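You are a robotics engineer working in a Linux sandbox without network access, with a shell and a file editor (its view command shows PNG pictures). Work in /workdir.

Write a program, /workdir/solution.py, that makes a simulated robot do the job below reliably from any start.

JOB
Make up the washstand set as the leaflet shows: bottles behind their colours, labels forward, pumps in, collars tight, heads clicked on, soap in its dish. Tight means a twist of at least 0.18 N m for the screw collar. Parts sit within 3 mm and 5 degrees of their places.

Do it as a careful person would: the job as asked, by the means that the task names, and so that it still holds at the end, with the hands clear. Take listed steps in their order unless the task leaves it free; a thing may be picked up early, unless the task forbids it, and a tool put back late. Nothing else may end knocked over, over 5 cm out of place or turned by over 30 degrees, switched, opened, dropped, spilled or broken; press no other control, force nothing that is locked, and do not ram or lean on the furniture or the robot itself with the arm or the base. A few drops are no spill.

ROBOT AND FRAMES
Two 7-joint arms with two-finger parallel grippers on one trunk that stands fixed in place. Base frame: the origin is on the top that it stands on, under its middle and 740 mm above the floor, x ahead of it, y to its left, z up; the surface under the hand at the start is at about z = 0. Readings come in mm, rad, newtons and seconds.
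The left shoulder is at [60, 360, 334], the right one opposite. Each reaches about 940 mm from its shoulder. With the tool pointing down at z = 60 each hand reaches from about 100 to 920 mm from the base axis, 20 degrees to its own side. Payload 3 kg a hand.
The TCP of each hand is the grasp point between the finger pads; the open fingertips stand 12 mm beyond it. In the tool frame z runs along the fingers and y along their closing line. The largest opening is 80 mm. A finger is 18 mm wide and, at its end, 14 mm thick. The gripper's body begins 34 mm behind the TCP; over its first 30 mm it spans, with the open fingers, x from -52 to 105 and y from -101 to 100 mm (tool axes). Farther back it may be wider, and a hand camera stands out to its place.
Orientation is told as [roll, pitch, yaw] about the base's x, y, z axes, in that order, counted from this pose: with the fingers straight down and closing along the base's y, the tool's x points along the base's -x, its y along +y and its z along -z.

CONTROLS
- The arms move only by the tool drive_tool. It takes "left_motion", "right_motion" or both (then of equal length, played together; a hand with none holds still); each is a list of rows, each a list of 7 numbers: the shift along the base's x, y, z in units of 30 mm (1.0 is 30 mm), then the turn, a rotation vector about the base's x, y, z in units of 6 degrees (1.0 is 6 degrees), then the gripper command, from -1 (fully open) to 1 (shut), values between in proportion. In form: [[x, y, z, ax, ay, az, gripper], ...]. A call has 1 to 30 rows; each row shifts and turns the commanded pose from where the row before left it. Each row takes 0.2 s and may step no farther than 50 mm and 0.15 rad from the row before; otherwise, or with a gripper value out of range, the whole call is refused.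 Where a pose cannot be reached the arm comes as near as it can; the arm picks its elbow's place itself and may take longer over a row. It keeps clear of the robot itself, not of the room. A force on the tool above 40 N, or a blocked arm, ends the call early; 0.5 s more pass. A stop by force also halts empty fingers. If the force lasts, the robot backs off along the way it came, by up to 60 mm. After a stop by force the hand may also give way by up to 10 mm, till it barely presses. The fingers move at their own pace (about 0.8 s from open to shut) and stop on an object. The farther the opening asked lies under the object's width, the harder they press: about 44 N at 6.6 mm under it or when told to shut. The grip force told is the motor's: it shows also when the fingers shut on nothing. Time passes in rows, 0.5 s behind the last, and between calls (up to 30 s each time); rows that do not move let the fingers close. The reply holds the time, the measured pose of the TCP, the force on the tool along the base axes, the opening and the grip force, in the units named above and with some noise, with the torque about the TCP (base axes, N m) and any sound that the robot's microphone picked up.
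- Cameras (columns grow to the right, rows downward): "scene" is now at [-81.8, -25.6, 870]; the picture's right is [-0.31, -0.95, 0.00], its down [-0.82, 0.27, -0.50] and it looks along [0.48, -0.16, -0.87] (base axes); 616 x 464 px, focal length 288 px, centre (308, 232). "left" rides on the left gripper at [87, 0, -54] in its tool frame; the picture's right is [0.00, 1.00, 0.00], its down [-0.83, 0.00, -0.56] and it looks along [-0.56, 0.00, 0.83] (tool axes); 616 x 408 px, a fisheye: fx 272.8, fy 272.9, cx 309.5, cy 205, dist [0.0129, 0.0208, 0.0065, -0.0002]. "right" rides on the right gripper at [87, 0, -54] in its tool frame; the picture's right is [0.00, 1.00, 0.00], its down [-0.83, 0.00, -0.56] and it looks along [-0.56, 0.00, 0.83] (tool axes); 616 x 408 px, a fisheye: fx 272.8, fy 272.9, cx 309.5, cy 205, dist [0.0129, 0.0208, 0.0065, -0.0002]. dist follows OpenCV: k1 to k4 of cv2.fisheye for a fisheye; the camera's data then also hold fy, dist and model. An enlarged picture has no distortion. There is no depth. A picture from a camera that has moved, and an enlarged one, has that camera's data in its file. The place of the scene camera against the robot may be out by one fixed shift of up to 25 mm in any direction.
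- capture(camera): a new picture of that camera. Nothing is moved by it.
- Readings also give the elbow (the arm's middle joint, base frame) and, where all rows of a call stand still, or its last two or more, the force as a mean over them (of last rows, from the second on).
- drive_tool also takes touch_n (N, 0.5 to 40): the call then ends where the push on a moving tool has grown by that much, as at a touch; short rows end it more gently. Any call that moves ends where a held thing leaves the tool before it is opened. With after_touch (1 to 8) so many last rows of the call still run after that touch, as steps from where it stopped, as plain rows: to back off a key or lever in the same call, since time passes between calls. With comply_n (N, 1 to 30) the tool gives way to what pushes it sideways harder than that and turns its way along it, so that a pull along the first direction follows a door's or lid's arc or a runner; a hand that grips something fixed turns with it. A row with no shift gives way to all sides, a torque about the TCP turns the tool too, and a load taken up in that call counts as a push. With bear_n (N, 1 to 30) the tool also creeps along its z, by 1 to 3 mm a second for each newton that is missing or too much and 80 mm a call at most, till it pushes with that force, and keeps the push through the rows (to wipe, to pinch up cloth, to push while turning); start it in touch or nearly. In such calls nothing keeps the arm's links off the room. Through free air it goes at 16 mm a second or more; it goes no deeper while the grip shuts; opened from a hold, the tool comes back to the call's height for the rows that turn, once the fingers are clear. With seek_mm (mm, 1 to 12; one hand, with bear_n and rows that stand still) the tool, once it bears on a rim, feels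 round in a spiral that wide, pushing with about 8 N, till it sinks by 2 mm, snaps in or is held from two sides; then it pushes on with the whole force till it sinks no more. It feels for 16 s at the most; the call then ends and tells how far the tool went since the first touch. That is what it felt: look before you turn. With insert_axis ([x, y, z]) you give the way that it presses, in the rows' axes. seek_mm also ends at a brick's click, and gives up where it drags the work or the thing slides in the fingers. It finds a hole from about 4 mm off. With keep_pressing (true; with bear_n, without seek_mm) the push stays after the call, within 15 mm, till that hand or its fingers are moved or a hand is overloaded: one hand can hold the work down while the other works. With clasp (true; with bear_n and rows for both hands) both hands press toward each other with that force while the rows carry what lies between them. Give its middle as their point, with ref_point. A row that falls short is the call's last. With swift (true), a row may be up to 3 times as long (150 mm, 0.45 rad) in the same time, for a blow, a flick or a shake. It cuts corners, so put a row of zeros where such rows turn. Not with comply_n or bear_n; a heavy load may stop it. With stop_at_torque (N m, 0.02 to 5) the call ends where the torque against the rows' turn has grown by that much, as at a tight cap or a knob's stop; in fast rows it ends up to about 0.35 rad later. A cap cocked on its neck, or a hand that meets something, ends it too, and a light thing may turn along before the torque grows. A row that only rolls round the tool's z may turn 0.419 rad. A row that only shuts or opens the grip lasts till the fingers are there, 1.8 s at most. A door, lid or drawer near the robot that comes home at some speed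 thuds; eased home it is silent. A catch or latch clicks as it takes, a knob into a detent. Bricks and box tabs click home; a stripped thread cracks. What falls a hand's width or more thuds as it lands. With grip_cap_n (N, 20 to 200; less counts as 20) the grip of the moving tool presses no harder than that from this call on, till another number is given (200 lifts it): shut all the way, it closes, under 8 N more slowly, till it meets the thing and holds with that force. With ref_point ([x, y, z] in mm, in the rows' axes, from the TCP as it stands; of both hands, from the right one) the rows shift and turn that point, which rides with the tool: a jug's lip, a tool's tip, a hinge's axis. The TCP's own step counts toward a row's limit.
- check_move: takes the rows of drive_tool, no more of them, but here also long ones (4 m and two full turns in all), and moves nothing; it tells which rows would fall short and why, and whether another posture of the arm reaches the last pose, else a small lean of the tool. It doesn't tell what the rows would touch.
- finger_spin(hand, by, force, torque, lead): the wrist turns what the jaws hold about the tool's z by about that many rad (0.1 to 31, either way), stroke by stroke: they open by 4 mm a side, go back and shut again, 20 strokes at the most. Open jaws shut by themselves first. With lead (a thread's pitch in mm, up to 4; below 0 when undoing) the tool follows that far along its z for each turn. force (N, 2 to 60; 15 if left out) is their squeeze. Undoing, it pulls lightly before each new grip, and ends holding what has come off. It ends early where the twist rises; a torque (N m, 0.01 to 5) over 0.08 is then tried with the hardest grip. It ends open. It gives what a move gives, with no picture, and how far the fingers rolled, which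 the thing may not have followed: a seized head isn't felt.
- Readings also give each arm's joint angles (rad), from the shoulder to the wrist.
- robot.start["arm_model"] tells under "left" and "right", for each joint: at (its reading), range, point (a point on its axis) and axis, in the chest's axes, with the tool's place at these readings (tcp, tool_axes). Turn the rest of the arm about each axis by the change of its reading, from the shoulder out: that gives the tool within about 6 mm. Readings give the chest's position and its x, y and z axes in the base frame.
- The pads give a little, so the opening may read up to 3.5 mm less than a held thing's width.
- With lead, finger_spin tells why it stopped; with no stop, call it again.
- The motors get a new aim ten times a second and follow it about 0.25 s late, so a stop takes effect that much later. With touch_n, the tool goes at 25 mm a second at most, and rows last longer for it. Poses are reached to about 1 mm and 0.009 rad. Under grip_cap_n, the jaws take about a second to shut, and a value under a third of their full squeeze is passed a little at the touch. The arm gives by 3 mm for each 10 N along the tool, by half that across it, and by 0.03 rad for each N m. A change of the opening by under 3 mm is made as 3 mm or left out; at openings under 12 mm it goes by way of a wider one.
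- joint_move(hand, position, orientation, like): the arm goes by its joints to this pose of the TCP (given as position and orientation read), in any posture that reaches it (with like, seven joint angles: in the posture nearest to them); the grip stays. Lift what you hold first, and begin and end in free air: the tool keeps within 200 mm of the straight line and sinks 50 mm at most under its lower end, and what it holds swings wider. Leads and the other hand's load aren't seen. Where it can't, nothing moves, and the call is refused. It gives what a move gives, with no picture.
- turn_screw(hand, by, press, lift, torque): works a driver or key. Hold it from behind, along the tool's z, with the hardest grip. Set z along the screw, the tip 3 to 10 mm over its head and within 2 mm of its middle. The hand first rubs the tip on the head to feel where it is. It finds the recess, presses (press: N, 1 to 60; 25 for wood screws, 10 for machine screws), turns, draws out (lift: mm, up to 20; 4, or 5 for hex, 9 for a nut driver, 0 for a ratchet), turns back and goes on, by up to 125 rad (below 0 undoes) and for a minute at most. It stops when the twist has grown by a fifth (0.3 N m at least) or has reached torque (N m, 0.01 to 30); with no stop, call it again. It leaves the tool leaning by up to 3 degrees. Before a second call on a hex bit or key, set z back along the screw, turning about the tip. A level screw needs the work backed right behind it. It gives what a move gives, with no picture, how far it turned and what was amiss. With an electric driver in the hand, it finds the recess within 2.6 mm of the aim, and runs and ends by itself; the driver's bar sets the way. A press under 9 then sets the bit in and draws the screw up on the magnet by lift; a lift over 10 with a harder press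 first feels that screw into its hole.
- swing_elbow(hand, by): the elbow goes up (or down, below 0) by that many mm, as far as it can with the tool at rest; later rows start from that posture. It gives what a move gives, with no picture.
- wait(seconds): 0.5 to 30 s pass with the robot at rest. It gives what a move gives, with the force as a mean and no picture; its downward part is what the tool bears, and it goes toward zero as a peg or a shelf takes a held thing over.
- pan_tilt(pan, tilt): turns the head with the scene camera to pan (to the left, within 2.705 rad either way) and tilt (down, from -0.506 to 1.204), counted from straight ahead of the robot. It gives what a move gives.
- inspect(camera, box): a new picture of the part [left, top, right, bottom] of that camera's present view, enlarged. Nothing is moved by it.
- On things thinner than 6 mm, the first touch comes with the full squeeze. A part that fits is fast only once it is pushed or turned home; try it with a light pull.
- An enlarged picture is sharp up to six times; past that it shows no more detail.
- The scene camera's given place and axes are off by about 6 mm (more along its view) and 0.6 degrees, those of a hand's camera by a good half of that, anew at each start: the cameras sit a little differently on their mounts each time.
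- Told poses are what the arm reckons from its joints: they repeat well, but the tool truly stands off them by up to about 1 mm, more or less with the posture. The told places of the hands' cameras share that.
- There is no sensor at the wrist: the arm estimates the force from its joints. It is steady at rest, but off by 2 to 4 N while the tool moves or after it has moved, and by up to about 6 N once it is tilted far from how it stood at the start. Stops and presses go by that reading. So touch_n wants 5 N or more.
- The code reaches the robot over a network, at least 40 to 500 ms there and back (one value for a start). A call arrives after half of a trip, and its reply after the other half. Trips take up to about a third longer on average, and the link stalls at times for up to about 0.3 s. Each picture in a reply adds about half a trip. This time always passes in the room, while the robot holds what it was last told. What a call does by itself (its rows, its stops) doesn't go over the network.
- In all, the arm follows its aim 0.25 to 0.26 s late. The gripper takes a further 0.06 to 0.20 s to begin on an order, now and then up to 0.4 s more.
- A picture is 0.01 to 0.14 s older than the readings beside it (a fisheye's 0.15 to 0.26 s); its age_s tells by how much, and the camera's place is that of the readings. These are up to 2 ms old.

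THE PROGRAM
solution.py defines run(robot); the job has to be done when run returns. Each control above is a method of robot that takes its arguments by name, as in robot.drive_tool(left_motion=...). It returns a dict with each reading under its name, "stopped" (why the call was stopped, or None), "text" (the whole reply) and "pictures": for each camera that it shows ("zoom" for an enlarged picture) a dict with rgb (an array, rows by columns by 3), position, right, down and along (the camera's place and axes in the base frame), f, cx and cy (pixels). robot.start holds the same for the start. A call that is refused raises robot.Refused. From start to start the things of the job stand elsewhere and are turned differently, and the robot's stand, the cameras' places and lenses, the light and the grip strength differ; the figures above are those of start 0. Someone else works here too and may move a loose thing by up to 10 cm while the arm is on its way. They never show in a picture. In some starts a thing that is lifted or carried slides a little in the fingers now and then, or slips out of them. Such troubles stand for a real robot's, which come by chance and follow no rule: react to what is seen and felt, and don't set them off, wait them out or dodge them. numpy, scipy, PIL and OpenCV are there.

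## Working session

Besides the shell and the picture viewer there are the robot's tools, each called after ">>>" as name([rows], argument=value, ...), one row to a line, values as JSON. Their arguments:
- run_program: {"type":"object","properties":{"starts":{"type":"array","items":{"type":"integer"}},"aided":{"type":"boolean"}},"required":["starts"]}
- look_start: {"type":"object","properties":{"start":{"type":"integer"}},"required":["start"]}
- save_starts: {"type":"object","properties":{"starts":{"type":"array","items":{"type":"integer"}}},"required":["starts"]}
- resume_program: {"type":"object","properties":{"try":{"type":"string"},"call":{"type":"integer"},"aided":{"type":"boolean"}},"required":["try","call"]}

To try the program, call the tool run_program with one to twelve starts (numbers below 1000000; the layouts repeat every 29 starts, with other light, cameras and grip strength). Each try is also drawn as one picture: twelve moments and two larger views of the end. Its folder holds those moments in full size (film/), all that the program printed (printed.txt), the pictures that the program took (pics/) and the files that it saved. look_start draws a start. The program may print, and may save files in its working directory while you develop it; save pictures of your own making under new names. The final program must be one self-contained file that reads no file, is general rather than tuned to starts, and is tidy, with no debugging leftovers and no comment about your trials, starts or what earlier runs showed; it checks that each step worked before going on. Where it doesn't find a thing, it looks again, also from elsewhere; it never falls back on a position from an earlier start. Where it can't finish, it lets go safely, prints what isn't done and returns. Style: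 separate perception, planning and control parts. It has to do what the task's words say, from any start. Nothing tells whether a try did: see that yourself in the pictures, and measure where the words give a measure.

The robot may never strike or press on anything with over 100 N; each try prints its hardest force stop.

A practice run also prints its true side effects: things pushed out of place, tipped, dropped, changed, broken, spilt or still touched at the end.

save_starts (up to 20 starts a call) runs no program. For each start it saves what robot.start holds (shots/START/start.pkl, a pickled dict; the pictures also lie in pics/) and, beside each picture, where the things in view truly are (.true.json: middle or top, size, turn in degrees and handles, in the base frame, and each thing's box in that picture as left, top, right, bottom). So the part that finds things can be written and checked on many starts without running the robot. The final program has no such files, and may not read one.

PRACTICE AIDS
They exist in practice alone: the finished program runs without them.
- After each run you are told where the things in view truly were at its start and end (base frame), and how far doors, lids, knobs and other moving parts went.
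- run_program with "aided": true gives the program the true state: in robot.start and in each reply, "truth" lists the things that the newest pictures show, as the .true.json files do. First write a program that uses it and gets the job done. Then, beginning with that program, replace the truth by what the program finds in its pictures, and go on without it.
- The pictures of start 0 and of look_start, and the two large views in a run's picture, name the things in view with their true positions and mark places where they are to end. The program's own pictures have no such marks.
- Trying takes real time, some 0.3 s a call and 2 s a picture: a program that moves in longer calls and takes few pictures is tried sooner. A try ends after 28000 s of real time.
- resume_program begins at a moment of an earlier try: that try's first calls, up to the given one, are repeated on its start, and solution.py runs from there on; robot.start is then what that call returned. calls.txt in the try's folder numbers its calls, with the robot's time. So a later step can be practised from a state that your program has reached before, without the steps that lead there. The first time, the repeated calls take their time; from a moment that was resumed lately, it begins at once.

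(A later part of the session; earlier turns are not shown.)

```bash
cd /workdir; cat src/p5_control.py
```

```text
# ======================================================================================
# Control
# ======================================================================================

TWIST = 0.33                 # N m: well over the asked twist, as the arm only estimates it


def told_pose(reading, hand):
    rotation = Rotation.from_euler('xyz', reading[hand + '_orientation']).as_matrix() @ TOOL_DOWN
    return make_pose(reading[hand + '_position'], rotation)


def rows_between(start, goal, step, opening):
    """drive_tool's rows for a straight move in steps of at most so many mm."""
    shift = goal[:3, 3] - start[:3, 3]
    twist = rotation_vector(goal[:3, :3] @ start[:3, :3].T)
    count = int(max(1, np.ceil(np.linalg.norm(shift) / step), np.ceil(np.linalg.norm(twist) / 0.13)))
    grip = np.clip(1 - opening / 40, -1, 1)
    return [[float(value) for value in (*shift / count / 30, *twist / count / (6 * DEG), grip)]] * count


def park_left_arm(robot):
    """Lifts the left hand straight up, then draws it in high above the work. Tells where it ends."""
    start = told_pose(robot.start, 'left')
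    lifted, parked = start.copy(), start.copy()
    lifted[2, 3] = max(start[2, 3], 420)
    parked[:3, 3] = LEFT_SHOULDER + 350 * unit((start[:3, 3] - LEFT_SHOULDER) * (1, 1, 0)) + 366 * UP
    rows = rows_between(start, lifted, 35, 80) + rows_between(lifted, parked, 35, 80)
    for first in range(0, len(rows), 30):
        reply = robot.drive_tool(left_motion=rows[first:first + 30])
    return make_pose(reply['left_position'])


class Arm:
    """Moves the right arm, takes pictures with its camera and keeps the newest readings."""

    def __init__(self, robot, calibration):
        self.robot, self.calibration = robot, calibration
        self.reading = dict(robot.start)
        self.lens = {key: value for key, value in robot.start['pictures']['right'].items() if key != 'rgb'}
        self.aim = self.tool         # the commanded pose
        self.opening = 80.0          # the commanded opening

    @property
    def tool(self):
        return told_pose(self.reading, 'right')

    @property
    def joints(self):
        return np.array(self.reading['right_joint angles'])

    @property
    def width(self):
        return self.reading['right_grip_width']

    def call(self, control, **arguments):
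        try:
            reply = getattr(self.robot, control)(**arguments)
        except self.robot.Refused as refusal:
            raise Trouble(f'{control} was refused: {refusal}') from None
        self.reading.update(reply)
        return reply

    def trace(self, poses, step=35, **options):
        """Moves the tool through the poses in straight lines. Tells whether it got through with no stop."""
        legs = list(zip([self.aim, *poses], [*poses, poses[-1]]))
        rows = [row for start, goal in legs for row in rows_between(start, goal, step, self.opening)]
        for first in range(0, len(rows), 30):
            reply = self.call('drive_tool', right_motion=rows[first:first + 30], **options)
            if reply['stopped']:
                self.aim = self.tool
                if 'force on the tool changed' not in reply['stopped'] and 'torque' not in reply['stopped']:
                    raise Trouble(f'the move was stopped: {reply["stopped"]}')
                return False
        self.aim = poses[-1]
        return True

    def glide(self, goal, step=35):
        """Moves the tool in a straight line through free air."""
        self.trace([goal], step)
        if distances(self.tool, goal) > 12:
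            self.aim = self.tool
            raise Trouble('the arm fell short')

    def feel(self, goal, step=3, force=7):
        """Moves the tool slowly in a straight line. Tells whether it touched something on the way."""
        return not self.trace([goal], step, touch_n=force)

    def settle(self, goal):
        """Glides to a pose and takes out what the arm then stands off it."""
        self.glide(goal)
        miss = goal[:3, 3] - self.tool[:3, 3]
        if np.linalg.norm(miss[:2]) > 0.5:
            self.glide(shifted(goal, miss))

    def grip(self, opening, **options):
        """Sets the fingers. Once they have let go of something, the commanded pose is taken from the readings."""
        held, self.opening = self.opening == 0, opening
        self.call('drive_tool', right_motion=rows_between(self.aim, self.aim, 1, opening), **options)
        if held and opening:
            self.aim = self.tool

    def swing(self, joints):
        """Goes by the joints to a posture. If the robot finds no way for that, the tool is led along the same path."""
        path = arm_frames(np.linspace(self.joints, joints, 7))[0][1:]
        goal = path[-1]
        orientation = Rotation.from_matrix(goal[:3, :3] @ TOOL_DOWN).as_euler('xyz')
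        try:
            stopped = self.call('joint_move', hand='right', position=goal[:3, 3].tolist(),
                                orientation=orientation.tolist(), like=joints.tolist())['stopped']
        except Trouble:
            stopped = not self.trace(list(path), step=20)
        self.aim = goal
        if stopped or distances(self.tool, goal) > 12:
            self.aim = self.tool
            raise Trouble(f'the arm was stopped: {stopped}') if stopped else NoWay('the arm fell short')

    def follow(self, route):
        """Swings through the postures of a route, in pieces so short that the tool's path stays known.

        If the arm falls short, it goes back the way it came.
        """
        passed = []
        try:
            for start, goal in zip(route, route[1:]):
                ends = arm_frames(np.linspace(start, goal, 3))[0][:, :3, 3]
                bulge = np.linalg.norm(ends[1] - (ends[0] + ends[2]) / 2)
                if abs(goal - start).max() > 0.004:
                    for joints in np.linspace(start, goal, 2 + int(np.sqrt(bulge / 35)))[1:]:
                        passed.append(self.joints)
                        self.swing(joints)
        except NoWay:
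            for joints in reversed(passed):
                self.swing(joints)
            raise

    def as_picture(self, data):
        return Picture(data, self.calibration, (self.tool, hand_screens(self.width)))

    def capture(self):
        return self.as_picture(self.call('capture', camera='right')['pictures']['right'])

    def zoom(self, points, margin):
        """An enlarged picture of the points, with so many mm around them."""
        camera = self.tool @ CAMERA_IN_TOOL @ self.calibration.mount
        local = place(inverse(camera), points)
        pixels = to_pixels(self.lens, local)
        middle = (pixels.min(0) + pixels.max(0)) / 2
        half = np.ptp(pixels, axis=0).max() / 2 + margin * self.lens['f'] / np.linalg.norm(local, axis=1).min()
        half = np.clip(half, 40, 200)
        middle = np.clip(middle, half, np.array([616, 408]) - half)
        box_ = [int(value) for value in (*middle - half, *middle + half)]
        return self.as_picture(self.call('inspect', camera='right', box=box_)['pictures']['zoom'])


def screw_down(arm, tight, grasp, angle, height, ease):
    """Turns a collar clockwise stroke by stroke, from a height above its tight pose. Tells whether it got tight.

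    The open fingers are round the collar before and after. The squeeze is so light that they slip before the
    thread comes to harm. With ease, the collar is first turned back by a stroke.
    """
    def hand(above, turned):
        return raised(tight, above) @ flat_pose(0, 0, 0, -turned) @ grasp

    def arc(start, end):
        return np.linspace(start, end, 2 + int(abs(end - start) / 0.125))[1:]

    if ease:
        arm.trace([hand(height, turned) for turned in arc(0, angle)])
        arm.grip(0, grip_cap_n=42)
        arm.trace([hand(height, turned) for turned in arc(angle, 0)])
        arm.grip(44)
    total = stops = 0
    while stops < 2 and total < 12 * np.pi:
        turns = np.arange(0, min(angle, 40 * DEG), 2 * DEG) if stops else np.r_[0, arc(0, angle)]
        heights = np.maximum(0, height - THREAD_PITCH * turns / (2 * np.pi))
        arm.grip(0, grip_cap_n=np.interp(total, (7 * np.pi, 10 * np.pi), (27, 42)))
        if not 28 < arm.width < 35:
            raise Trouble('the grip missed the collar')
        through = arm.trace([hand(*pair) for pair in zip(heights[1:], turns[1:])], stop_at_torque=TWIST)
        turned = wrap(heading_of(hand(0, 0)) - heading_of(arm.tool))
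        height, total = np.interp(turned, turns, heights), total + max(turned, 30 * DEG)
        stops = 0 if through else stops + 1
        dbg_stroke(arm, tight, total, turned, through, hand(height, turned))
        arm.grip(44)
        if stops < 2:
            arm.trace([hand(height, back) for back in arc(turned, 0)])
    return stops == 2


def push_home(arm, tool):
    """Pushes down on a head ever more firmly, toward the tool pose that it has at home. Tells whether it snapped.

    The push slants a little toward the shoulder, since the arm gives outward under a load.
    """
    inward = unit((SHOULDER - tool[:3, 3]) * (1, 1, 0))
    for force, step in ((24, 1.2), (37, 1.2), (40, 3)):
        arm.trace([raised(tool, 11)], step=5)
        with suppress(Trouble):
            arm.feel(shifted(tool, 3 * inward - 17 * UP), step, force)
        dbg_push(arm, tool, force)
        if 'snap' in arm.reading['text']:
            return True
    return False
```

```bash
cd /workdir; grep -n -v "^spot\|^label\|^take\|^width" runs/021_start13/dbg.txt | cut -c1-220 | grep -i "push\|TROUBLE\|check \|snap\|==\|stroke\|stopped" | sed -n '8,200p'; echo; grep -h "PUSH" runs/021_start0/dbg.txt runs/021_start6/dbg.txt
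```

```text
55:[155] == pump cost 3.7 lean 20 t 264.0  
61:[175] check pump score 0.91 sharp 0.98 seen 0.6 shift [2.02 0.15 0.54] tilt 0.5 spin -0.0 |err [-1.8  0.3 -0.3] tilt 0.5/0
62:[175] == pump cost 3.6 lean 10 t 303.4  
68:[192] check pump score 1.0 sharp 1.0 seen 0.6 shift [0.3  0.9  0.89] tilt 0.6 spin 0.0 |err [-1.8  0.3 -0.1] tilt 0.6/0
69:[192] == pump cost 2.8 lean 10 t 335.1  
75:[213] check pump score 1.0 sharp 1.0 seen 0.6 shift [ 0.43 -0.32  0.92] tilt 0.2 spin 0.0 |err [-1.6 -0.4  0.3] tilt 0.2/0
76:[213] == collar cost 8.3 lean 10 t 372.4  
82:[231] check collar score 0.75 sharp 0.94 seen 0.73 shift [-2.18 -0.51 -0.89] tilt 2.8 spin 0.0 |err [-1.4  0.3  0.2] tilt 2.8/0
83:[231] strokes of 60 lean 27
84:[296] stroke 960 59 STOP Tz 0.3 dz -0.0 true yaw -41.0 112.0
85:[300] stroke 990 1 STOP Tz 0.15 dz -0.0 true yaw -40.0 112.0
86:[303] check collar score 0.77 sharp 0.91 seen 0.72 shift [-3.27 -1.91 -0.01] tilt 1.7 spin 0.0 |err [-1.6  0.8  0.2] tilt 1.7/0
87:[303] == collar cost 7.7 lean 10 t 543.3  
93:[325] check collar score 0.87 sharp 0.93 seen 0.71 shift [ 0.58  0.86 -0.64] tilt 0.6 spin -0.0 |err [-0.8  0.3  0.5] tilt 0.6/0
94:[325] strokes of 120 lean 0
95:[350] stroke 689 89 STOP Tz 0.35 dz -0.0 true yaw -4.0 114.0
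96:[354] stroke 719 11 STOP Tz 0.05 dz -0.2 true yaw -16.0 114.0
97:[357] check collar score 0.8 sharp 0.89 seen 0.61 shift [ 0.16 -0.06  1.38] tilt 2.6 spin 0.0 |err [-1.5 -0.2 -0.4] tilt 2.6/0
98:[357] == collar cost 13.2 lean 41 t 663.3  
100:[368] drive_tool: the right forearm leant on something, up to 43 N | hardest press of base, trunk or arm so far: 41 N | stopped in row 5 (right hand): the arm was blocked (forearm on something outside); the commanded
101:[368] TROUBLE the move was stopped: stopped in row 5 (right hand): the arm was blocked (forearm on something outside); the commanded pose is now the measured one
116:[386] == collar cost 13.2 lean 41 t 706.4  
126:[396] drive_tool: the right forearm leant on something, up to 42 N | hardest press of base, trunk or arm so far: 41 N | stopped in row 5 (right hand): the arm was blocked (forearm on something outside); the commanded
127:[396] TROUBLE the move was stopped: stopped in row 5 (right hand): the arm was blocked (forearm on something outside); the commanded pose is now the measured one
144:[418] == collar cost 13.2 lean 41 t 753.7  
179:[449] check collar score 0.99 sharp 0.99 seen 0.79 shift [-0.76  0.01 -1.06] tilt 0.6 spin -0.0 |err [-1.3  0.3  1. ] tilt 0.6/0
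180:[449] strokes of 120 lean 0
221:[489] stroke 990 1 STOP Tz -0.07 dz -0.5 true yaw 138.0 112.0
226:[493] stroke 1020 5 STOP Tz -0.08 dz 0.6 true yaw 135.0 112.0
229:[496] check collar score 0.8 sharp 0.95 seen 0.63 shift [ 0.13 -1.9  -0.03] tilt 1.9 spin 0.0 |err [-1.7 -0.3  0.2] tilt 1.9/0
230:[496] == head cost 5.0 lean 20 t 927.1  
256:[518] check head score 0.91 sharp 1.0 seen 1.0 shift [-0.73 -0.12  6.38] tilt 0.7 spin -0.6 |err [-1.3  0.   0.1] yaw -0.3 tilt 0.7/1
261:[522] PUSH 24 - dz 6.3 F [1.9, -1.2, 3.7] head z 148.0 yaw 91.0 lean 12
264:[524] PUSH 37 - dz 6.9 F [1.7, -0.9, 0.5] head z 148.0 yaw 91.0 lean 12
266:[526] drive_tool: hardest press of base, trunk or arm so far: 41 N | stopped in row 8 (right hand): the force on the tool passed its limit at 47 N (the readings are from after the stop); the commanded pose is now the
267:[526] PUSH 40 - dz 6.5 F [0.4, -0.2, 0.7] head z 148.0 yaw 91.0 lean 12
270:[529] check head score 0.93 sharp 0.99 seen 1.0 shift [ 0.47 -0.15  5.55] tilt 6.1 spin -0.6 |err [-1.6  0.2  0.3] yaw 0.8 tilt 6.1/8
271:[529] TROUBLE the head does not click on
288:[550] PUSH 24 - dz 6.3 F [0.8, -1.2, 1.5] head z 148.0 yaw 90.0 lean 12
291:[552] PUSH 37 - dz 6.5 F [2.1, -0.1, 0.4] head z 148.0 yaw 90.0 lean 12
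293:[554] drive_tool: hardest press of base, trunk or arm so far: 41 N | stopped in row 8 (right hand): the force on the tool passed its limit at 43 N (the readings are from after the stop); the commanded pose is now the
294:[554] PUSH 40 - dz 5.8 F [1.3, -1.1, -0.2] head z 149.0 yaw 90.0 lean 12
297:[557] check head score 0.89 sharp 0.96 seen 1.0 shift [0.91 0.8  4.55] tilt 4.1 spin -0.6 |err [-1.   0.9 -0.3] yaw 0.7 tilt 4.1/4
298:[557] TROUBLE the head does not click on
313:[575] PUSH 24 - dz 5.0 F [2.8, -0.2, 1.1] head z 149.0 yaw 90.0 lean 12
316:[577] PUSH 37 - dz 5.0 F [2.0, -0.5, 1.7] head z 148.0 yaw 90.0 lean 12
318:[579] drive_tool: hardest press of base, trunk or arm so far: 41 N | stopped in row 8 (right hand): the force on the tool passed its limit at 41 N (the readings are from after the stop); the commanded pose is now the
319:[579] PUSH 40 - dz 4.7 F [0.8, -0.4, 1.0] head z 149.0 yaw 90.0 lean 12
322:[582] check head score 0.95 sharp 1.0 seen 1.0 shift [-0.16 -0.18  4.3 ] tilt 2.8 spin -1.7 |err [-2.5 -0.1 -0.2] yaw -0.3 tilt 2.8/4
323:[582] TROUBLE the head does not click on
341:[605] PUSH 24 - dz 4.8 F [1.7, -1.2, 1.1] head z 149.0 yaw 90.0 lean 12
344:[607] PUSH 37 - dz 4.7 F [1.7, -1.3, 1.8] head z 149.0 yaw 90.0 lean 12
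346:[609] drive_tool: hardest press of base, trunk or arm so far: 41 N | stopped in row 8 (right hand): the force on the tool passed its limit at 41 N (the readings are from after the stop); the commanded pose is now the
347:[609] PUSH 40 - dz 4.9 F [1.5, -0.4, 3.5] head z 148.0 yaw 90.0 lean 12
350:[612] check head score 0.87 sharp 0.94 seen 1.0 shift [ 0.47 -0.07  3.77] tilt 4.9 spin -1.9 |err [-0.6 -0.3 -1.2] yaw -0.5 tilt 4.9/5
351:[612] TROUBLE the head does not click on
368:[633] PUSH 24 - dz 4.6 F [2.4, -0.9, 3.8] head z 149.0 yaw 90.0 lean 12
371:[635] PUSH 37 - dz 4.7 F [2.1, 0.4, 2.4] head z 149.0 yaw 90.0 lean 12
373:[637] drive_tool: hardest press of base, trunk or arm so far: 41 N | stopped in row 9 (right hand): the force on the tool passed its limit at 43 N (the readings are from after the stop); the commanded pose is now the
374:[637] PUSH 40 - dz 4.6 F [2.2, -0.2, 1.7] head z 148.0 yaw 90.0 lean 12
377:[640] check head score 0.95 sharp 0.98 seen 1.0 shift [-0.14 -0.21  3.71] tilt 2.7 spin -0.1 |err [-2.2 -0.4 -0.7] yaw 1.2 tilt 2.7/5
378:[640] TROUBLE the head does not click on
393:[658] PUSH 24 - dz 4.5 F [3.2, 0.1, 3.3] head z 148.0 yaw 90.0 lean 12
396:[660] PUSH 37 - dz 4.7 F [2.1, 0.1, 2.2] head z 149.0 yaw 90.0 lean 12
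398:[662] drive_tool: hardest press of base, trunk or arm so far: 41 N | stopped in row 8 (right hand): the force on the tool passed its limit at 46 N (the readings are from after the stop); the commanded pose is now the
399:[662] PUSH 40 - dz 4.5 F [1.8, 0.5, 2.0] head z 148.0 yaw 90.0 lean 12
402:[665] check head score 0.83 sharp 0.89 seen 1.0 shift [0.01 0.87 4.13] tilt 4.7 spin -0.6 |err [-1.9  0.7  0.4] yaw 0.7 tilt 4.7/5
403:[665] TROUBLE the head does not click on
421:[688] PUSH 24 - dz 4.1 F [0.8, -0.1, 2.3] head z 150.0 yaw 90.0 lean 12
424:[690] PUSH 37 - dz 3.7 F [1.1, -0.9, 3.6] head z 149.0 yaw 90.0 lean 12
426:[692] drive_tool: hardest press of base, trunk or arm so far: 41 N | stopped in row 9 (right hand): the force on the tool passed its limit at 41 N (the readings are from after the stop); the commanded pose is now the
427:[692] PUSH 40 - dz 2.1 F [2.2, -0.7, 2.9] head z 147.0 yaw 90.0 lean 12
430:[695] check head score 0.87 sharp 0.93 seen 1.0 shift [ 0.51 -0.25  1.38] tilt 4.4 spin -1.0 |err [-1.6 -0.  -1.2] yaw 0.3 tilt 4.4/4
431:[695] == head cost 3.8 lean 10 t 1239.4  
457:[718] check head score 0.89 sharp 0.98 seen 1.0 shift [-0.46 -0.55  5.59] tilt 0.3 spin 0.2 |err [-0.7  0.1 -0.9] yaw -0.4 tilt 0.3/1
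462:[722] PUSH 24 - dz 4.9 F [1.1, 0.7, 2.3] head z 152.0 yaw 92.0 lean 0
464:[724] drive_tool: heard: snap | hardest press of base, trunk or arm so far: 41 N
465:[724] PUSH 37 SNAP dz -0.6 F [2.1, 0.7, 4.6] head z 146.0 yaw 92.0 lean 0
468:[727] check head score 0.87 sharp 0.97 seen 1.0 shift [ 0.19 -0.03 -0.97] tilt 0.4 spin 0.3 |err [-1.5  0.1 -0.9] yaw 0.7 tilt 0.4/1
469:[727] == head cost 6.8 lean 20 t 1293.8  
492:[747] check head score 0.83 sharp 0.96 seen 1.0 shift [-0.97 -0.25  5.42] tilt 2.8 spin -0.4 |err [-1.9  0.3 -0.8] yaw -1.1 tilt 2.8/0
498:[752] PUSH 24 - dz 4.7 F [1.3, 0.1, 2.1] head z 152.0 yaw 92.0 lean 0
500:[754] drive_tool: heard: snap | hardest press of base, trunk or arm so far: 41 N
501:[754] PUSH 37 SNAP dz -0.7 F [1.5, -0.5, 2.1] head z 146.0 yaw 92.0 lean 0
504:[757] check head score 0.95 sharp 0.94 seen 1.0 shift [ 1.29  0.32 -1.14] tilt 1.7 spin -0.3 |err [-2.4 -0.   0.1] yaw -0.9 tilt 1.7/0
505:[757] == soap cost 13.4 lean 3 t 1348.0  
536:[784] check soap score 0.99 sharp 0.99 seen 0.67 shift [ 0.1  -0.07  0.25] tilt 0.5 spin -0.4 |err [-1.8  0.4  0.6] yaw 0.1 tilt 0.5/0
540:[788] check head score 0.74 sharp 0.85 seen 1.0 shift [ 1.34  1.09 -0.28] tilt 2.2 spin -0.8 |err [-0.9  0.8 -1.9] yaw 0.7 tilt 2.2/2
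542:[790] check head score 0.8 sharp 0.79 seen 1.0 shift [ 1.29  2.17 -5.97] tilt 5.1 spin -2.3 |err [-0.9  1.8 -4.8] yaw -1.8 tilt 5.1/1
544:[792] check head score 0.82 sharp 0.94 seen 1.0 shift [ 0.77  0.1  -3.02] tilt 1.4 spin 0.5 |err [-1.6  0.3 -0.7] yaw -0.1 tilt 1.4/0
546:[794] check soap score 1.0 sharp 1.0 seen 0.56 shift [-0.06 -1.6  -0.16] tilt 0.4 spin -0.3 |err [-2.1 -1.   0.2] yaw 0.2 tilt 0.4/0

[398] PUSH 24 SNAP dz -0.7 F [0.1, -0.3, 2.5] head z 146.0 yaw 50.0 lean 0
[424] PUSH 24 SNAP dz -0.9 F [0.2, -0.3, 0.7] head z 146.0 yaw 49.0 lean 0
[449] PUSH 24 SNAP dz -0.4 F [1.4, -0.7, 1.5] head z 147.0 yaw 51.0 lean 0
[427] PUSH 24 - dz 5.6 F [0.5, 0.2, 0.8] head z 152.0 yaw -33.0 lean 0
[429] PUSH 37 - dz 3.9 F [1.0, 0.7, 1.6] head z 151.0 yaw -33.0 lean 0
[431] PUSH 40 SNAP dz 0.2 F [-0.4, -0.1, 5.9] head z 147.0 yaw -33.0 lean 0
[460] PUSH 24 SNAP dz -0.7 F [0.5, 1.3, 5.0] head z 146.0 yaw -33.0 lean 0
[493] PUSH 24 SNAP dz -0.6 F [1.1, 0.8, 3.6] head z 146.0 yaw -33.0 lean 0
```

```bash
cd /workdir; cat src/p4_plan.py
```

```text
# ======================================================================================
# Planning
# ======================================================================================

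SHOULDER, LEFT_SHOULDER = np.array([[60.0, -360.0, 334.0], [60.0, 360.0, 334.0]])
JOINT_RANGE = np.array([[-2.862, -1.728, -2.862, 0.105, -2.862, -0.576, -3.648],
                        [2.862, 1.728, 2.862, 3.037, 2.862, 3.124, 2.077]])
JOINT_RESERVE = np.array([0.1, 0.1, 0.1, 0.02, 0.1, 0.08, 0.08])
PAD_DEPTH = 3.0              # the pads' middle lies this far beyond the TCP
FOOT_ROOM = 26.0             # the robot refuses to bring its hand nearer than this to the arm's foot
FAR = 60.0                   # clearances beyond this count alike


def azimuth_of(points):
    return np.arctan2(points[..., 1] - SHOULDER[1], points[..., 0] - SHOULDER[0])


def radius_of(points):
    return np.linalg.norm(points[..., :2] - SHOULDER[:2], axis=-1)


def heading_of(tool):
    return np.arctan2(-tool[..., 0, 1], tool[..., 1, 1])


def distances(tools, tool):
    """How far tool poses are from one pose, in mm; a turn counts by what it does to the hand's ends."""
    return np.linalg.norm((tools - tool)[..., :3, :], axis=-2) @ (100, 100, 0, 1)


def arm_frames(joints):
    """The tool's pose, the elbow, the wrist and the wrist's bending axis for rows of joint angles."""
    q1, q2, q3, q4, q5, q6, q7 = joints.T
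    upper_arm = turn(2, q1) @ turn(1, q2) @ turn(2, q3)
    forearm = upper_arm @ turn(1, q4)
    hand = forearm @ turn(2, q5) @ turn(1, q6)
    elbow = SHOULDER + upper_arm @ (82.5, 0, 316)
    wrist = elbow + forearm @ (-82.5, 0, 384)
    return make_pose(wrist + hand @ (-88, 0, 207), hand @ turn(2, q7)), elbow, wrist, hand[..., 1]


def own_gaps(joints):
    """How much room the forearm and the hand leave to the arm's own shoulder and column."""
    tools, elbow, wrist, axis = arm_frames(joints)
    hinge = 72 * turn(2, joints[:, 0])[:, :, 1]
    shoulder = SHOULDER + np.stack([hinge, -hinge] + [0 * hinge - drop * UP for drop in (0, 80, 160)])
    balls = [(0.75 * wrist + 0.25 * elbow + 80 * axis, 104), (wrist + 60 * axis, 143), (wrist - 45 * axis, 124)]
    balls += [(tools[:, :3] @ (*centre, 1), reach) for centre, reach in (
        ((0, 0, -215), 146), ((0, 75, -75), 144), ((0, -75, -75), 144), ((90, 0, -65), 134))]
    return np.min([np.linalg.norm(shoulder - centre, axis=2).min(0) - reach for centre, reach in balls], 0)


def postures(tools):
    """For each tool pose the easiest joint angles that reach it, and how strained they are (inf: none do).

    The last joint is tried all over its range; the other six then follow in closed form.
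    """
    if len(tools) > 300:
        return tuple(map(np.concatenate, zip(*map(postures, np.array_split(tools, 2)))))
    tip, middle = tools[:, :3, 3], JOINT_RANGE.mean(0)
    q7 = (azimuth_of(tip) - heading_of(tools))[:, None] + np.tile(np.arange(-180, 180, 6) * DEG, 2)
    branch = np.repeat((1, -1), q7.shape[1] // 2)
    hand = tools[:, None, :3, :3] @ turn(2, -q7)
    span = tip[:, None] - hand @ (-88, 0, 207) - SHOULDER
    upper, lower = np.hypot(82.5, 316), np.hypot(82.5, 384)
    with np.errstate(invalid='ignore'):
        q4 = (np.arccos(((span ** 2).sum(2) - upper ** 2 - lower ** 2) / (2 * upper * lower))
              + np.arctan2(82.5, 316) + np.arctan2(82.5, 384))
        in_forearm = turn(1, -q4) @ (82.5, 0, 316) + (-82.5, 0, 384)
        x, y, z = np.einsum('nkij,nki->jnk', hand, span)
        q6 = branch * np.arccos(in_forearm[..., 2] / np.hypot(x, z)) - np.arctan2(x, z)
        q5 = np.arctan2(0, in_forearm[..., 0]) - np.arctan2(y, x * np.cos(q6) + z * np.sin(q6))
        arm = hand @ turn(1, -q6) @ turn(2, -q5) @ turn(1, -q4)
        side = np.where(arm[..., 2, 0] > 0, -1, 1)
        q1 = np.arctan2(side * arm[..., 1, 2], side * arm[..., 0, 2])
        q2 = side * np.arccos(np.clip(arm[..., 2, 2], -1, 1))
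        q3 = np.arctan2(side * arm[..., 2, 1], -side * arm[..., 2, 0])
        joints = middle + wrap(np.stack([q1, q2, q3, q4, q5, q6, q7], -1) - middle)
        spare = np.minimum(joints - JOINT_RANGE[0], JOINT_RANGE[1] - joints) / JOINT_RESERVE
        strain = (2 * ramp(spare, 4, 1).sum(2) + 0.4 * q3 ** 2 + joints[..., 4] ** 2
                  + 20 * ramp((arm @ (82.5, 0, 316))[..., 2], 200, 0))
        strain[~(spare > 1).all(2)] = np.inf
    live = np.isfinite(strain)
    room = own_gaps(joints[live])
    strain[live] += np.where(room > 2, 2 * ramp(room, 30, 0), np.inf)
    rows, best = np.arange(len(tools)), strain.argmin(1)
    return np.nan_to_num(joints[rows, best]), strain[rows, best]


def box_gaps(tools, boxes, points, as_drums=False, far=FAR):
    """For each tool pose, the least distance from the boxes that ride on it to the points."""
    gaps = np.full(len(tools), far)
    boxes = np.array(boxes, np.float32)
    low, high = boxes[:, 0].min(0) - far, boxes[:, 1].max(0) + far
    for index, tool in enumerate(tools):
        local = ((points - tool[:3, 3]) @ tool[:3, :3]).astype(np.float32)
        if as_drums:
            local[:, 0], local[:, 1] = np.hypot(local[:, 0], local[:, 1]), 0
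        local = local[((local > low) & (local < high)).all(1)]
        if len(local):
            beyond = np.maximum(boxes[:, 0, None] - local, local - boxes[:, 1, None])
            distances = np.linalg.norm(np.maximum(beyond, 0), axis=2) + np.minimum(beyond.max(2), 0)
            gaps[index] = min(far, distances.min())
    return gaps


def table_gaps(tools, boxes):
    corners = np.vstack([box_corners(extent) for extent in boxes])
    return (tools[:, 2, :3] @ corners.T).min(1) + tools[:, 2, 3]


class Obstacles:
    """The things that the arm has to miss. Hosts are those that the fingers work on; way is how the hand rises."""

    def __init__(self, scene, without=None, hosts=(), way=UP):
        def skins(group):
            return np.vstack([place(thing.pose, thing.shape.skin) for thing in group])
        self.all, self.foreign = skins(scene.others(without)), skins(scene.others(without, *hosts))
        self.tall = self.all[(self.all[:, 2] > 90) & (radius_of(self.all) > 110)]
        self.foot, self.barred, self.way = skins([scene.foot]), scene.barred, way

    def clearance(self, tools, joints, opening, load=None):
        """The least gap from fingers, hand, forearm and load (its grasp and boxes) to anything."""
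        if not len(tools):
            return np.zeros(0)
        low, high = tools[:, :3, 3].min(0), tools[:, :3, 3].max(0)

        def near(points, reach):
            return points[np.linalg.norm(points - np.clip(points, low, high), axis=1) < reach + FAR]
        fingers = finger_boxes(opening)
        gaps = [box_gaps(tools, fingers, near(self.foreign, 80)), table_gaps(tools, fingers) + 3,
                box_gaps(tools, HAND_BOXES, near(self.all, 180)), table_gaps(tools, HAND_BOXES),
                box_gaps(tools, HAND_BOXES, near(self.foot, 180), far=FAR + FOOT_ROOM) - FOOT_ROOM,
                box_gaps(tools, WRIST_DRUMS, near(self.tall, 300), as_drums=True)]
        if load:
            carried = tools @ inverse(load[0])
            gaps += [box_gaps(carried, load[1], near(self.foreign, 140)), table_gaps(carried, load[1])]
        _, elbow, wrist, axis = arm_frames(joints)
        tall = near(self.tall, 480)
        for (share, aside, radius), side in itertools.product(((0, 42, 58), (0.3, 55, 66), (0.6, 20, 66)), (-1, 1)):
            centres = wrist + share * (elbow - wrist) + side * aside * axis
            squares = (centres ** 2).sum(1)[:, None] + (tall ** 2).sum(1) - 2 * centres @ tall.T
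            gaps += [np.sqrt(squares.min(1, initial=1e6)) - radius, centres[:, 2] - radius]
        return np.min(gaps, 0)

    def costs(self, tools, opening, rises=(0,), least=2.5):
        """How awkward each tool pose is, also when lifted by the rises; inf where it can't be had."""
        costs = np.zeros(len(tools))
        for rise in rises:
            live = np.flatnonzero(np.isfinite(costs))
            lifted = shifted(tools[live], rise * self.way)
            joints, strain = postures(lifted)
            gaps, reached = np.zeros(len(live)), np.isfinite(strain)
            gaps[reached] = self.clearance(lifted[reached], joints[reached], opening)
            for tool in self.barred:
                strain += 15 * ramp(distances(lifted, tool), 110, 30)
            costs[live] = np.where(gaps > least, np.maximum(costs[live], strain + 30 / np.maximum(gaps, 1)), np.inf)
        return costs


@dataclass
class Grasps:
    """Ways to hold a part. Those of one family are alike once the part is in its place."""
    poses: np.ndarray        # the tool in the part's frame
    widths: np.ndarray
    families: np.ndarray
    costs: np.ndarray


def grasps_of(kind, upright, cramped=False):
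    """The grasps on a standing part, or the wider choice for one that has to be stood up or is hard to get at."""
    leans, depths = (kind.leans, (0,)) if upright else (range(-140, 141, 10), (0, 4))
    offsets = (0,)
    if cramped:
        leans, depths, offsets = range(-32, 57, 4) if upright else leans, (0, 4), (-6, 6)
    spout = np.vstack([tube((0, -y, 17.8), (0, -y - 1, 17.8), 3.3) for y in range(13, 36, 3)])
    rows, families = [], {}
    for (heading, width, y, cost), lean, depth, offset in itertools.product(kind.grips, leans, depths, offsets):
        rotation = tool_rotation(heading * DEG, lean * DEG)
        height = max(kind.grip_height, kind.tip_floor + 9 * np.cos(lean * DEG) + 9.5 * abs(np.sin(lean * DEG)))
        if abs(lean) > 90:       # from beneath, on a part that is upside down
            height = kind.shape.bounds[1, 2] - 1.5 + 9 * np.cos(lean * DEG) - 9.5 * abs(np.sin(lean * DEG))
        pads = (0, y, height) + offset * turn(2, heading * DEG)[:, 0]
        pose = make_pose(pads - (PAD_DEPTH + depth) * rotation[:, 2], rotation)
        if kind is HEADS and y == 0 and box_gaps(pose[None], finger_boxes(width), spout)[0] < 1:
            continue
        mirrored = kind.symmetry == 180 and heading >= 180
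        family = (heading % kind.symmetry if kind.symmetry else 0, -y if mirrored else y, lean, depth, offset)
        rows.append((pose, width, families.setdefault(family, len(families)),
                     cost + (lean / 18) ** 2 * upright + depth / 2))
    return Grasps(*map(np.array, zip(*rows)))


def grasp_costs(obstacles, grasps, pose, play, rises, wanted=None):
    """The cost of each grasp on a part at this pose, with the fingers so much wider than the part."""
    tools = pose @ grasps.poses
    usable = (abs(tools[:, 2, 1]) < 0.3) & (tools[:, 2, 2] < -0.1) & (True if wanted is None else wanted)
    costs = np.full(len(tools), np.inf)
    for width in set(grasps.widths[usable]):
        group = usable & (grasps.widths == width)
        costs[group] = obstacles.costs(tools[group], min(80, width + play), rises)
    return costs


def best_pairs(grasps, picks, puts):
    """(cost, grasp to pick with, grasp to put down with) for each family, the cheapest first."""
    pairs = []
    for family in set(grasps.families):
        members = np.flatnonzero(grasps.families == family)
        pick, put = members[picks[members].argmin()], members[puts[members].argmin()]
        pairs.append((picks[pick] + puts[put] + grasps.costs[pick], pick, put))
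    return sorted(pair for pair in pairs if np.isfinite(pair[0]))


def routes_over(start, goal):
    """The straight way between two postures, then ways that pass ever higher over the table."""
    yield [start, goal]
    for height, reach in itertools.product((155, 225, 265, 315, 370, 430), (700, 430)):
        overs = arm_frames(np.array([start, goal]))[0]
        overs[:, 2, 3] = np.maximum(overs[:, 2, 3], height)
        radii, outward = radius_of(overs[:, :3, 3]), turn(2, azimuth_of(overs[:, :3, 3]))[:, :, 0]
        overs[:, :3, 3] -= np.maximum(radii - reach, 0)[:, None] * outward
        for _ in range(5):
            joints, strain = postures(overs)
            overs[:, :3, 3] += 25 * (strain > 3)[:, None] * outward
        if np.isfinite(strain).all():
            yield [start, *joints, goal]


def search_route(is_free, start, goal):
    """A way between two postures from two random trees that grow toward easy postures and toward each other."""
    random = np.random.default_rng(0)
    azimuths = random.uniform(-1.5, 1.7, 300)
    easy, strain = postures(np.array([
        make_pose(place(flat_pose(*SHOULDER[:2], 0, azimuth), random.uniform((280, 0, 100), (600, 0, 450))),
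                  tool_rotation(random.uniform(-np.pi, np.pi), random.uniform(-0.4, 0.4))) for azimuth in azimuths]))
    trees = [[[start]], [[goal]]]        # a node is the whole way to it
    for index, target in enumerate(easy[strain < 4]):
        own, other = trees[index % 2], trees[1 - index % 2]
        for _ in range(4):
            way = min(own, key=lambda way: np.linalg.norm(way[-1] - target))
            step = way[-1] + random.uniform(0.15, 0.9) * unit(unit(target - way[-1]) + random.normal(0, 0.25, 7))
            if not is_free([way[-1], step]):
                break
            own.append(way + [step])
            rest = min(other, key=lambda way: np.linalg.norm(way[-1] - step))
            if is_free([step, rest[-1]]):
                route = own[-1] + rest[::-1]
                return route[::-1] if index % 2 else route
    return None


def way_out(is_free, room, start):
    """Postures that lead out of a cramped one, by small random steps toward more room, height and ease."""
    def ease(joints):
        tools = arm_frames(joints)[0]
        return (np.minimum(room(tools, joints), 35) + 0.5 * np.minimum(own_gaps(joints), 35)
                + 0.25 * np.minimum(tools[:, 2, 3], 280) + 0.15 * np.minimum(radius_of(tools[:, :3, 3]), 360)
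                - 40 * tools[:, 2, 2] - abs(joints[:, [2, 4]]) @ (5, 10))
    random, way, trend = np.random.default_rng(0), [start], np.zeros(7)
    for _ in range(30):
        steps = random.normal(0, 1, (40, 7)) * random.uniform(0.01, 0.1, (40, 1)) * (1, 1, 1, 1, 2, 2, 2)
        steps += random.uniform(0, 1.5, (40, 1)) * trend
        tries = np.clip(way[-1] + np.vstack([np.zeros(7), steps]), JOINT_RANGE[0] + 0.015, JOINT_RANGE[1] - 0.015)
        eases = ease(tries)
        best = next((index for index in np.argsort(-eases)[:6]
                     if eases[index] > eases[0] + 0.5 and is_free([way[-1], tries[index]])), None)
        trend = trend / 2 if best is None else tries[best] - way[-1]
        if best is not None:
            way.append(tries[best])
    return way


def shortened(route, is_free):
    """The route without the postures that it can do without."""
    short = [0]
    while short[-1] < len(route) - 1:
        here = short[-1]
        fars = np.unique(np.geomspace(1, len(route) - 1 - here, 9).round().astype(int))[:0:-1] + here
        short.append(next((far for far in fars if is_free([route[here], route[far]])), here + 1))
    return [route[index] for index in short]


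def plan_route(obstacles, start, goal, opening, load=None):
    """Postures that lead from the start posture to the goal posture, clear of the things and of the arm itself.

    If it can, the route passes over the height of a bottle, since a bottle may not be where it was seen.
    """
    def room(tools, joints):
        return obstacles.clearance(tools, joints, opening, load)
    start = np.clip(start, JOINT_RANGE[0] + 0.015, JOINT_RANGE[1] - 0.015)
    ends = np.array([start, goal])
    end_tools = arm_frames(ends)[0]
    end_gaps, own_room = room(end_tools, ends), min(0, own_gaps(ends).min() - 1)
    steepest = min(np.cos(50 * DEG), -end_tools[:, 2, 2].max() - 0.1)
    lowest = table_gaps(end_tools @ inverse(load[0]), load[1]) if load else end_tools[:, 2, 3] - 12
    hang = (end_tools[:, 2, 3] - lowest).max()

    def is_free(route):
        samples = np.vstack([np.linspace(a, b, 2 + int((abs(b - a) / (*6 * [0.05], 0.15)).max()))
                             for a, b in zip(route, route[1:])])
        tools = arm_frames(samples)[0]
        under_way = np.linalg.norm(tools[:, None, :2, 3] - end_tools[:, :2, 3], axis=2).min(1) > 40
        if (((samples < JOINT_RANGE[0] + 0.01) | (samples > JOINT_RANGE[1] - 0.01)).any()
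                or own_gaps(samples).min() < own_room or -tools[:, 2, 2].max() < steepest
                or (tools[under_way, 2, 3] - hang < floor).any()):
            return False
        wanted = np.minimum(end_gaps, 0.7 * end_gaps) + margin / 300 * distances(tools[:, None], end_tools) - 2
        wanted = np.minimum(margin, wanted.min(1))
        return all((room(tools[part], samples[part]) >= wanted[part]).all() for part in (np.s_[2::6], np.s_[:]))

    for floor, margin in ((NECK_TOP + 12, 25), (0, 25), (0, 9)):
        route = next(filter(is_free, routes_over(start, goal)), None)
        if not route and not floor:
            out, home = (way_out(is_free, room, end) for end in ends)
            middle = next(filter(is_free, routes_over(out[-1], home[-1])), None) or search_route(is_free, out[-1], home[-1])
            route = middle and out[:-1] + middle + home[-2::-1]
        if route:
            return shortened(route, is_free)
    raise NoWay('there is no free way for the arm')


def view_poses(target, distance, headings, leans):
    """Tool poses from which the camera has the target in the part of its view that is free of the fingers."""
    rotations = np.array([tool_rotation(heading, lean) for heading in headings for lean in leans])
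    sight = np.array([-np.sin(24 * DEG), 0, np.cos(24 * DEG)])
    return make_pose(target - rotations @ (CAMERA_IN_TOOL[:3, 3] + distance * sight), rotations)


def survey_poses(variant):
    """Tool poses high over the table whose pictures together show all of it. Each variant has its own."""
    stations = [(-62, 21), (-40, -6), (-18, 21), (4, -6), (26, 21), (44, -6), (70, -2), (70, 21)]
    aside, reach, height = [(0, 330, 380), (-10, 390, 370), (8, 360, 340)][variant % 3]
    return [make_pose(place(flat_pose(*SHOULDER[:2], 0, (azimuth + aside) * DEG), (reach, 0, height)),
                      tool_rotation((azimuth + aside) * DEG, lean * DEG)) for azimuth, lean in stations]


def plan_view(scene, joints, points, distance=230, heading=None, leans=(-10, 5, 20, 35), lowest=175, normals=None):
    """A tool pose near the present posture with a clear view of the points, about from the heading if given.

    Points that have normals are only seen from the side that they face.
    """
    headings = np.arange(0, 360, 30) * DEG if heading is None else heading + np.arange(-45, 46, 15) * DEG
    obstacles, screens, best = Obstacles(scene), scene.screens(), (np.inf, None)
    for farther in (0, 60, 130):
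        tools = view_poses(points.mean(0), distance + farther, headings, np.array(leans) * DEG)
        costs = obstacles.costs(tools, 80, least=18) + np.where(tools[:, 2, 3] < lowest, np.inf, farther / 15)
        costs += 0.5 * np.linalg.norm(postures(tools)[0] - joints, axis=1)
        if heading is not None:
            costs += 4 * abs(wrap(heading_of(tools) - heading))
        for cost, tool in zip(costs[costs < best[0]], tools[costs < best[0]]):
            eye = place(tool, CAMERA_IN_TOOL[:3, 3])
            unseen = blocked(eye, points + 0.1 * (eye - points), screens)
            if normals is not None:
                unseen |= (unit(eye - points) * normals).sum(1) < 0.3
            if unseen.mean() < 0.85 and cost + 30 * unseen.mean() < best[0]:
                best = (cost + 30 * unseen.mean(), tool)
    if best[1] is None:
        raise Trouble('there is no place to look from')
    return best[1]


PICK_PLAY, PUT_PLAY = 16, 10         # by so much the fingers open wider than the part
LOW_HOVER = 10
DETOUR = 14                          # the cost of putting a part down on its way


@dataclass
class Transfer:
    """A way to take a part: the tool in the part's frame when it grips, and as it counts from then on."""
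    cost: float
    part: Thing
    pick: np.ndarray
    put: np.ndarray
    width: float
    direct: bool = True      # the part can go on to its seat without being put down
    cramped: bool = False    # the hand has room only close to the grasp

    @property
    def hover(self):
        return LOW_HOVER if self.cramped else HOVER

    @property
    def lift(self):
        return LOW_HOVER if self.cramped else self.part.kind.lift


def pick_costs(scene, part, grasps, hosts, wanted=None, cramped=False):
    hosts = [part] + [host for host in hosts if np.linalg.norm((host.middle - part.middle)[:2]) < host.shape.radius]
    rises = (0, LOW_HOVER) if cramped else {0, HOVER, part.kind.lift}
    return grasp_costs(Obstacles(scene, hosts=hosts), grasps, part.pose, PICK_PLAY, rises, wanted)


def put_costs(scene, part, grasps, seat, wanted=None):
    obstacles = Obstacles(scene, part, seat.hosts, seat.way())
    return grasp_costs(obstacles, grasps, seat.goal(), PUT_PLAY, {0, HOVER, seat.rise}, wanted)


def plan_transfers(scene, part, seat):
    """The ways to take a part straight to its seat, one for each family of grasps."""
    grasps = grasps_of(part.kind, part.upright)
    picks = pick_costs(scene, part, grasps, seat.hosts + seat.sources)
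    puts = put_costs(scene, part, grasps, seat, np.isin(grasps.families, grasps.families[np.isfinite(picks)]))
    return [Transfer(cost, part, grasps.poses[pick], grasps.poses[put], grasps.widths[pick])
            for cost, pick, put in best_pairs(grasps, picks, puts)]


def open_places(scene, part, count=5):
    """A few bare places on the table that are easy to reach and far from the other things."""
    things = Obstacles(scene, part).all
    room = cKDTree(things[things[:, 2] < 300, :2]).query(scene.bare)[0]
    merits = (np.minimum(room, 120) - 0.15 * abs(radius_of(scene.bare) - 450)
              - 0.03 * np.linalg.norm(scene.bare - part.pose[:2, 3], axis=1))
    chosen = []
    for index in np.argsort(-merits):
        if room[index] > 50 and all(np.linalg.norm(scene.bare[index] - other) > 60 for other in chosen):
            chosen.append(scene.bare[index])
    return chosen[:count]


def aside_poses(scene, part, grasp, width):
    """(cost, pose) for places in the open where a part held by this grasp can be let go, upright if that can be."""
    obstacles, places = Obstacles(scene, part), open_places(scene, part)
    beneath = unit(grasp[:3, 2] * (1, 1, 0))
    for down in (-UP, beneath):
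        if places and down @ grasp[:3, 2] > 0.4:
            rest = part.shape.resting(down)
            goals = np.array([flat_pose(*spot, 0, yaw * DEG) @ rest for spot in places for yaw in ALL_ROUND[::2]])
            costs = obstacles.costs(goals @ grasp, min(80, width + PUT_PLAY), (0, HOVER))
            costs += np.repeat(np.arange(len(places)), len(goals) // len(places))
            if np.isfinite(costs.min()):
                return [(costs[index], goals[index]) for index in np.argsort(costs)[:np.isfinite(costs).sum()]]
    return []


def plan_aside(scene, part, grasp, width, seat=None):
    """The pose in which to put a part down for a while; if its seat is given, one from which it gets there well."""
    choices = aside_poses(scene, part, grasp, width)[:24]
    if not choices:
        raise Trouble(f'there is no place to put the {part.name} down')
    if seat is None or not part.front_known or tilt_of(choices[0][1]) > DEG:
        return choices[0][1]
    grasps, later, moved = grasps_of(part.kind, True), copy.copy(scene), copy.copy(part)
    later.things = scene.others(part) + [moved]
    puts = put_costs(scene, part, grasps, seat)
    wanted = np.isin(grasps.families, grasps.families[np.isfinite(puts)])

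    def onward(choice):
        cost, moved.pose = choice
        return cost + min([99] + [pair[0] for pair in best_pairs(grasps, pick_costs(later, moved, grasps, [], wanted), puts)])
    return min(choices, key=onward)[1]


def hemmed_in(scene, caddy):
    """The small loose parts that will be much harder to grip once the bottles stand in the caddy with their pumps."""
    def cost(state, part):
        grasps = grasps_of(part.kind, part.upright)
        return (pick_costs(state, part, grasps, []) + grasps.costs).min()
    later = copy.copy(scene)
    later.things = scene.others(*scene.loose(BOTTLES), *scene.loose(INSERTS))
    for x, (shape, height) in itertools.product(POCKET_X, ((BOTTLE, 0), (INSERT, NECK_TOP))):
        later.add('', shape, caddy.pose @ flat_pose(x, POCKET_Y, POCKET_FLOOR + height))
    return [part for kind in (COLLARS, HEADS, SOAPS) for part in scene.loose(kind)
            if cost(later, part) > 12 and cost(later, part) >= cost(scene, part) + 2]


def plan_rescue(scene, part, hosts):
    """The best ways, if there are any, to take a part such that it can be put down in the open."""
    plans = []
    for cramped in (False, True):
        if cramped and (any(plan.cost < 2 * DETOUR + 10 for plan in plans) or part.pose[2, 3] > 100):
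            break
        grasps = grasps_of(part.kind, part.upright, cramped)
        leans = np.arccos(-grasps.poses[:, 2, 2]) / DEG
        costs = pick_costs(scene, part, grasps, hosts, cramped=cramped) + grasps.costs + np.maximum(leans - 40, 0) / 4
        for index in np.argsort(costs)[:min(12, np.isfinite(costs).sum())]:
            grasp, width = grasps.poses[index], grasps.widths[index]
            if aside_poses(scene, part, grasp, width):
                plans.append(Transfer(costs[index] + DETOUR + 10 * cramped, part, grasp, grasp, width, False, cramped))
                break
    return plans


def peep_pose(obstacles, tool, opening, load, points):
    """A pose at or beside the given one from which the load leaves the points in view."""
    away = turn(2, heading_of(tool))[:, 0]
    tools = np.array([shifted(tool, aside * away + up * UP)
                      for aside, up in ((0, 0), (15, 0), (30, 0), (30, 20), (45, 15), (0, 30), (60, 25))])
    joints, strain = postures(tools)
    gaps = obstacles.clearance(tools, joints, opening, load)
    costs = np.arange(len(tools)) * 0.02
    for index, pose in enumerate(tools):
        screens = [(pose, hand_screens(opening)), (pose @ inverse(load[0]), np.array(load[1]) + [[-3], [3]])]
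        costs[index] += blocked(place(pose, CAMERA_IN_TOOL[:3, 3]), points, screens).mean()
    costs[1:][np.isinf(strain[1:]) | (gaps[1:] < min(8, gaps[0] - 0.5))] = np.inf
    return tools[costs.argmin()]


def plan_strokes(scene, stack, collar):
    """The tool in the collar's frame at the start of a clockwise stroke, and the angle free for the stroke."""
    grasps, obstacles = grasps_of(COLLARS, True), Obstacles(scene, hosts=stack)
    grasps.poses = raised(grasps.poses, 1.5)
    tight = flat_pose(*collar.pose[:2, 3], POCKET_FLOOR + COLLAR_TIGHT)
    costs = grasp_costs(obstacles, grasps, tight, 12, (0, HOVER)) + grasps.costs
    wrists = postures(tight @ grasps.poses)[0][:, 6]
    best = (np.inf, None, 0)
    for family in set(grasps.families):
        members = np.flatnonzero(grasps.families == family)
        for first, steps in itertools.product(range(len(members)), (2, 3, 4, 6, 8)):
            span = members[(first - np.arange(steps + 1)) % len(members)]
            cost = costs[span].max() + 30 / steps
            if cost < best[0] and (abs(np.diff(wrists[span])) < 0.7).all():
                best = (cost, grasps.poses[span[0]], steps * 2 * np.pi / len(members))
    if best[1] is None:
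        raise Trouble('there is no room to turn the collar')
    return best[1:]


def plan_push(scene, stack, top):
    """The tool pose at which the shut fingertips touch a point from above."""
    tools, costs = [], []
    for heading, lean in itertools.product(ALL_ROUND, (0, -12, 12, 24, 36)):
        rotation = tool_rotation(heading * DEG, lean * DEG)
        tools.append(make_pose(top - rotation @ (-8 * np.sign(lean), 0, 12), rotation))
        costs.append(abs(lean) / 3)
    costs = costs + Obstacles(scene, hosts=stack).costs(np.array(tools), 0, (-4, 30))
    if np.isinf(costs.min()):
        raise Trouble('there is no room to push the head')
    return tools[costs.argmin()]
```

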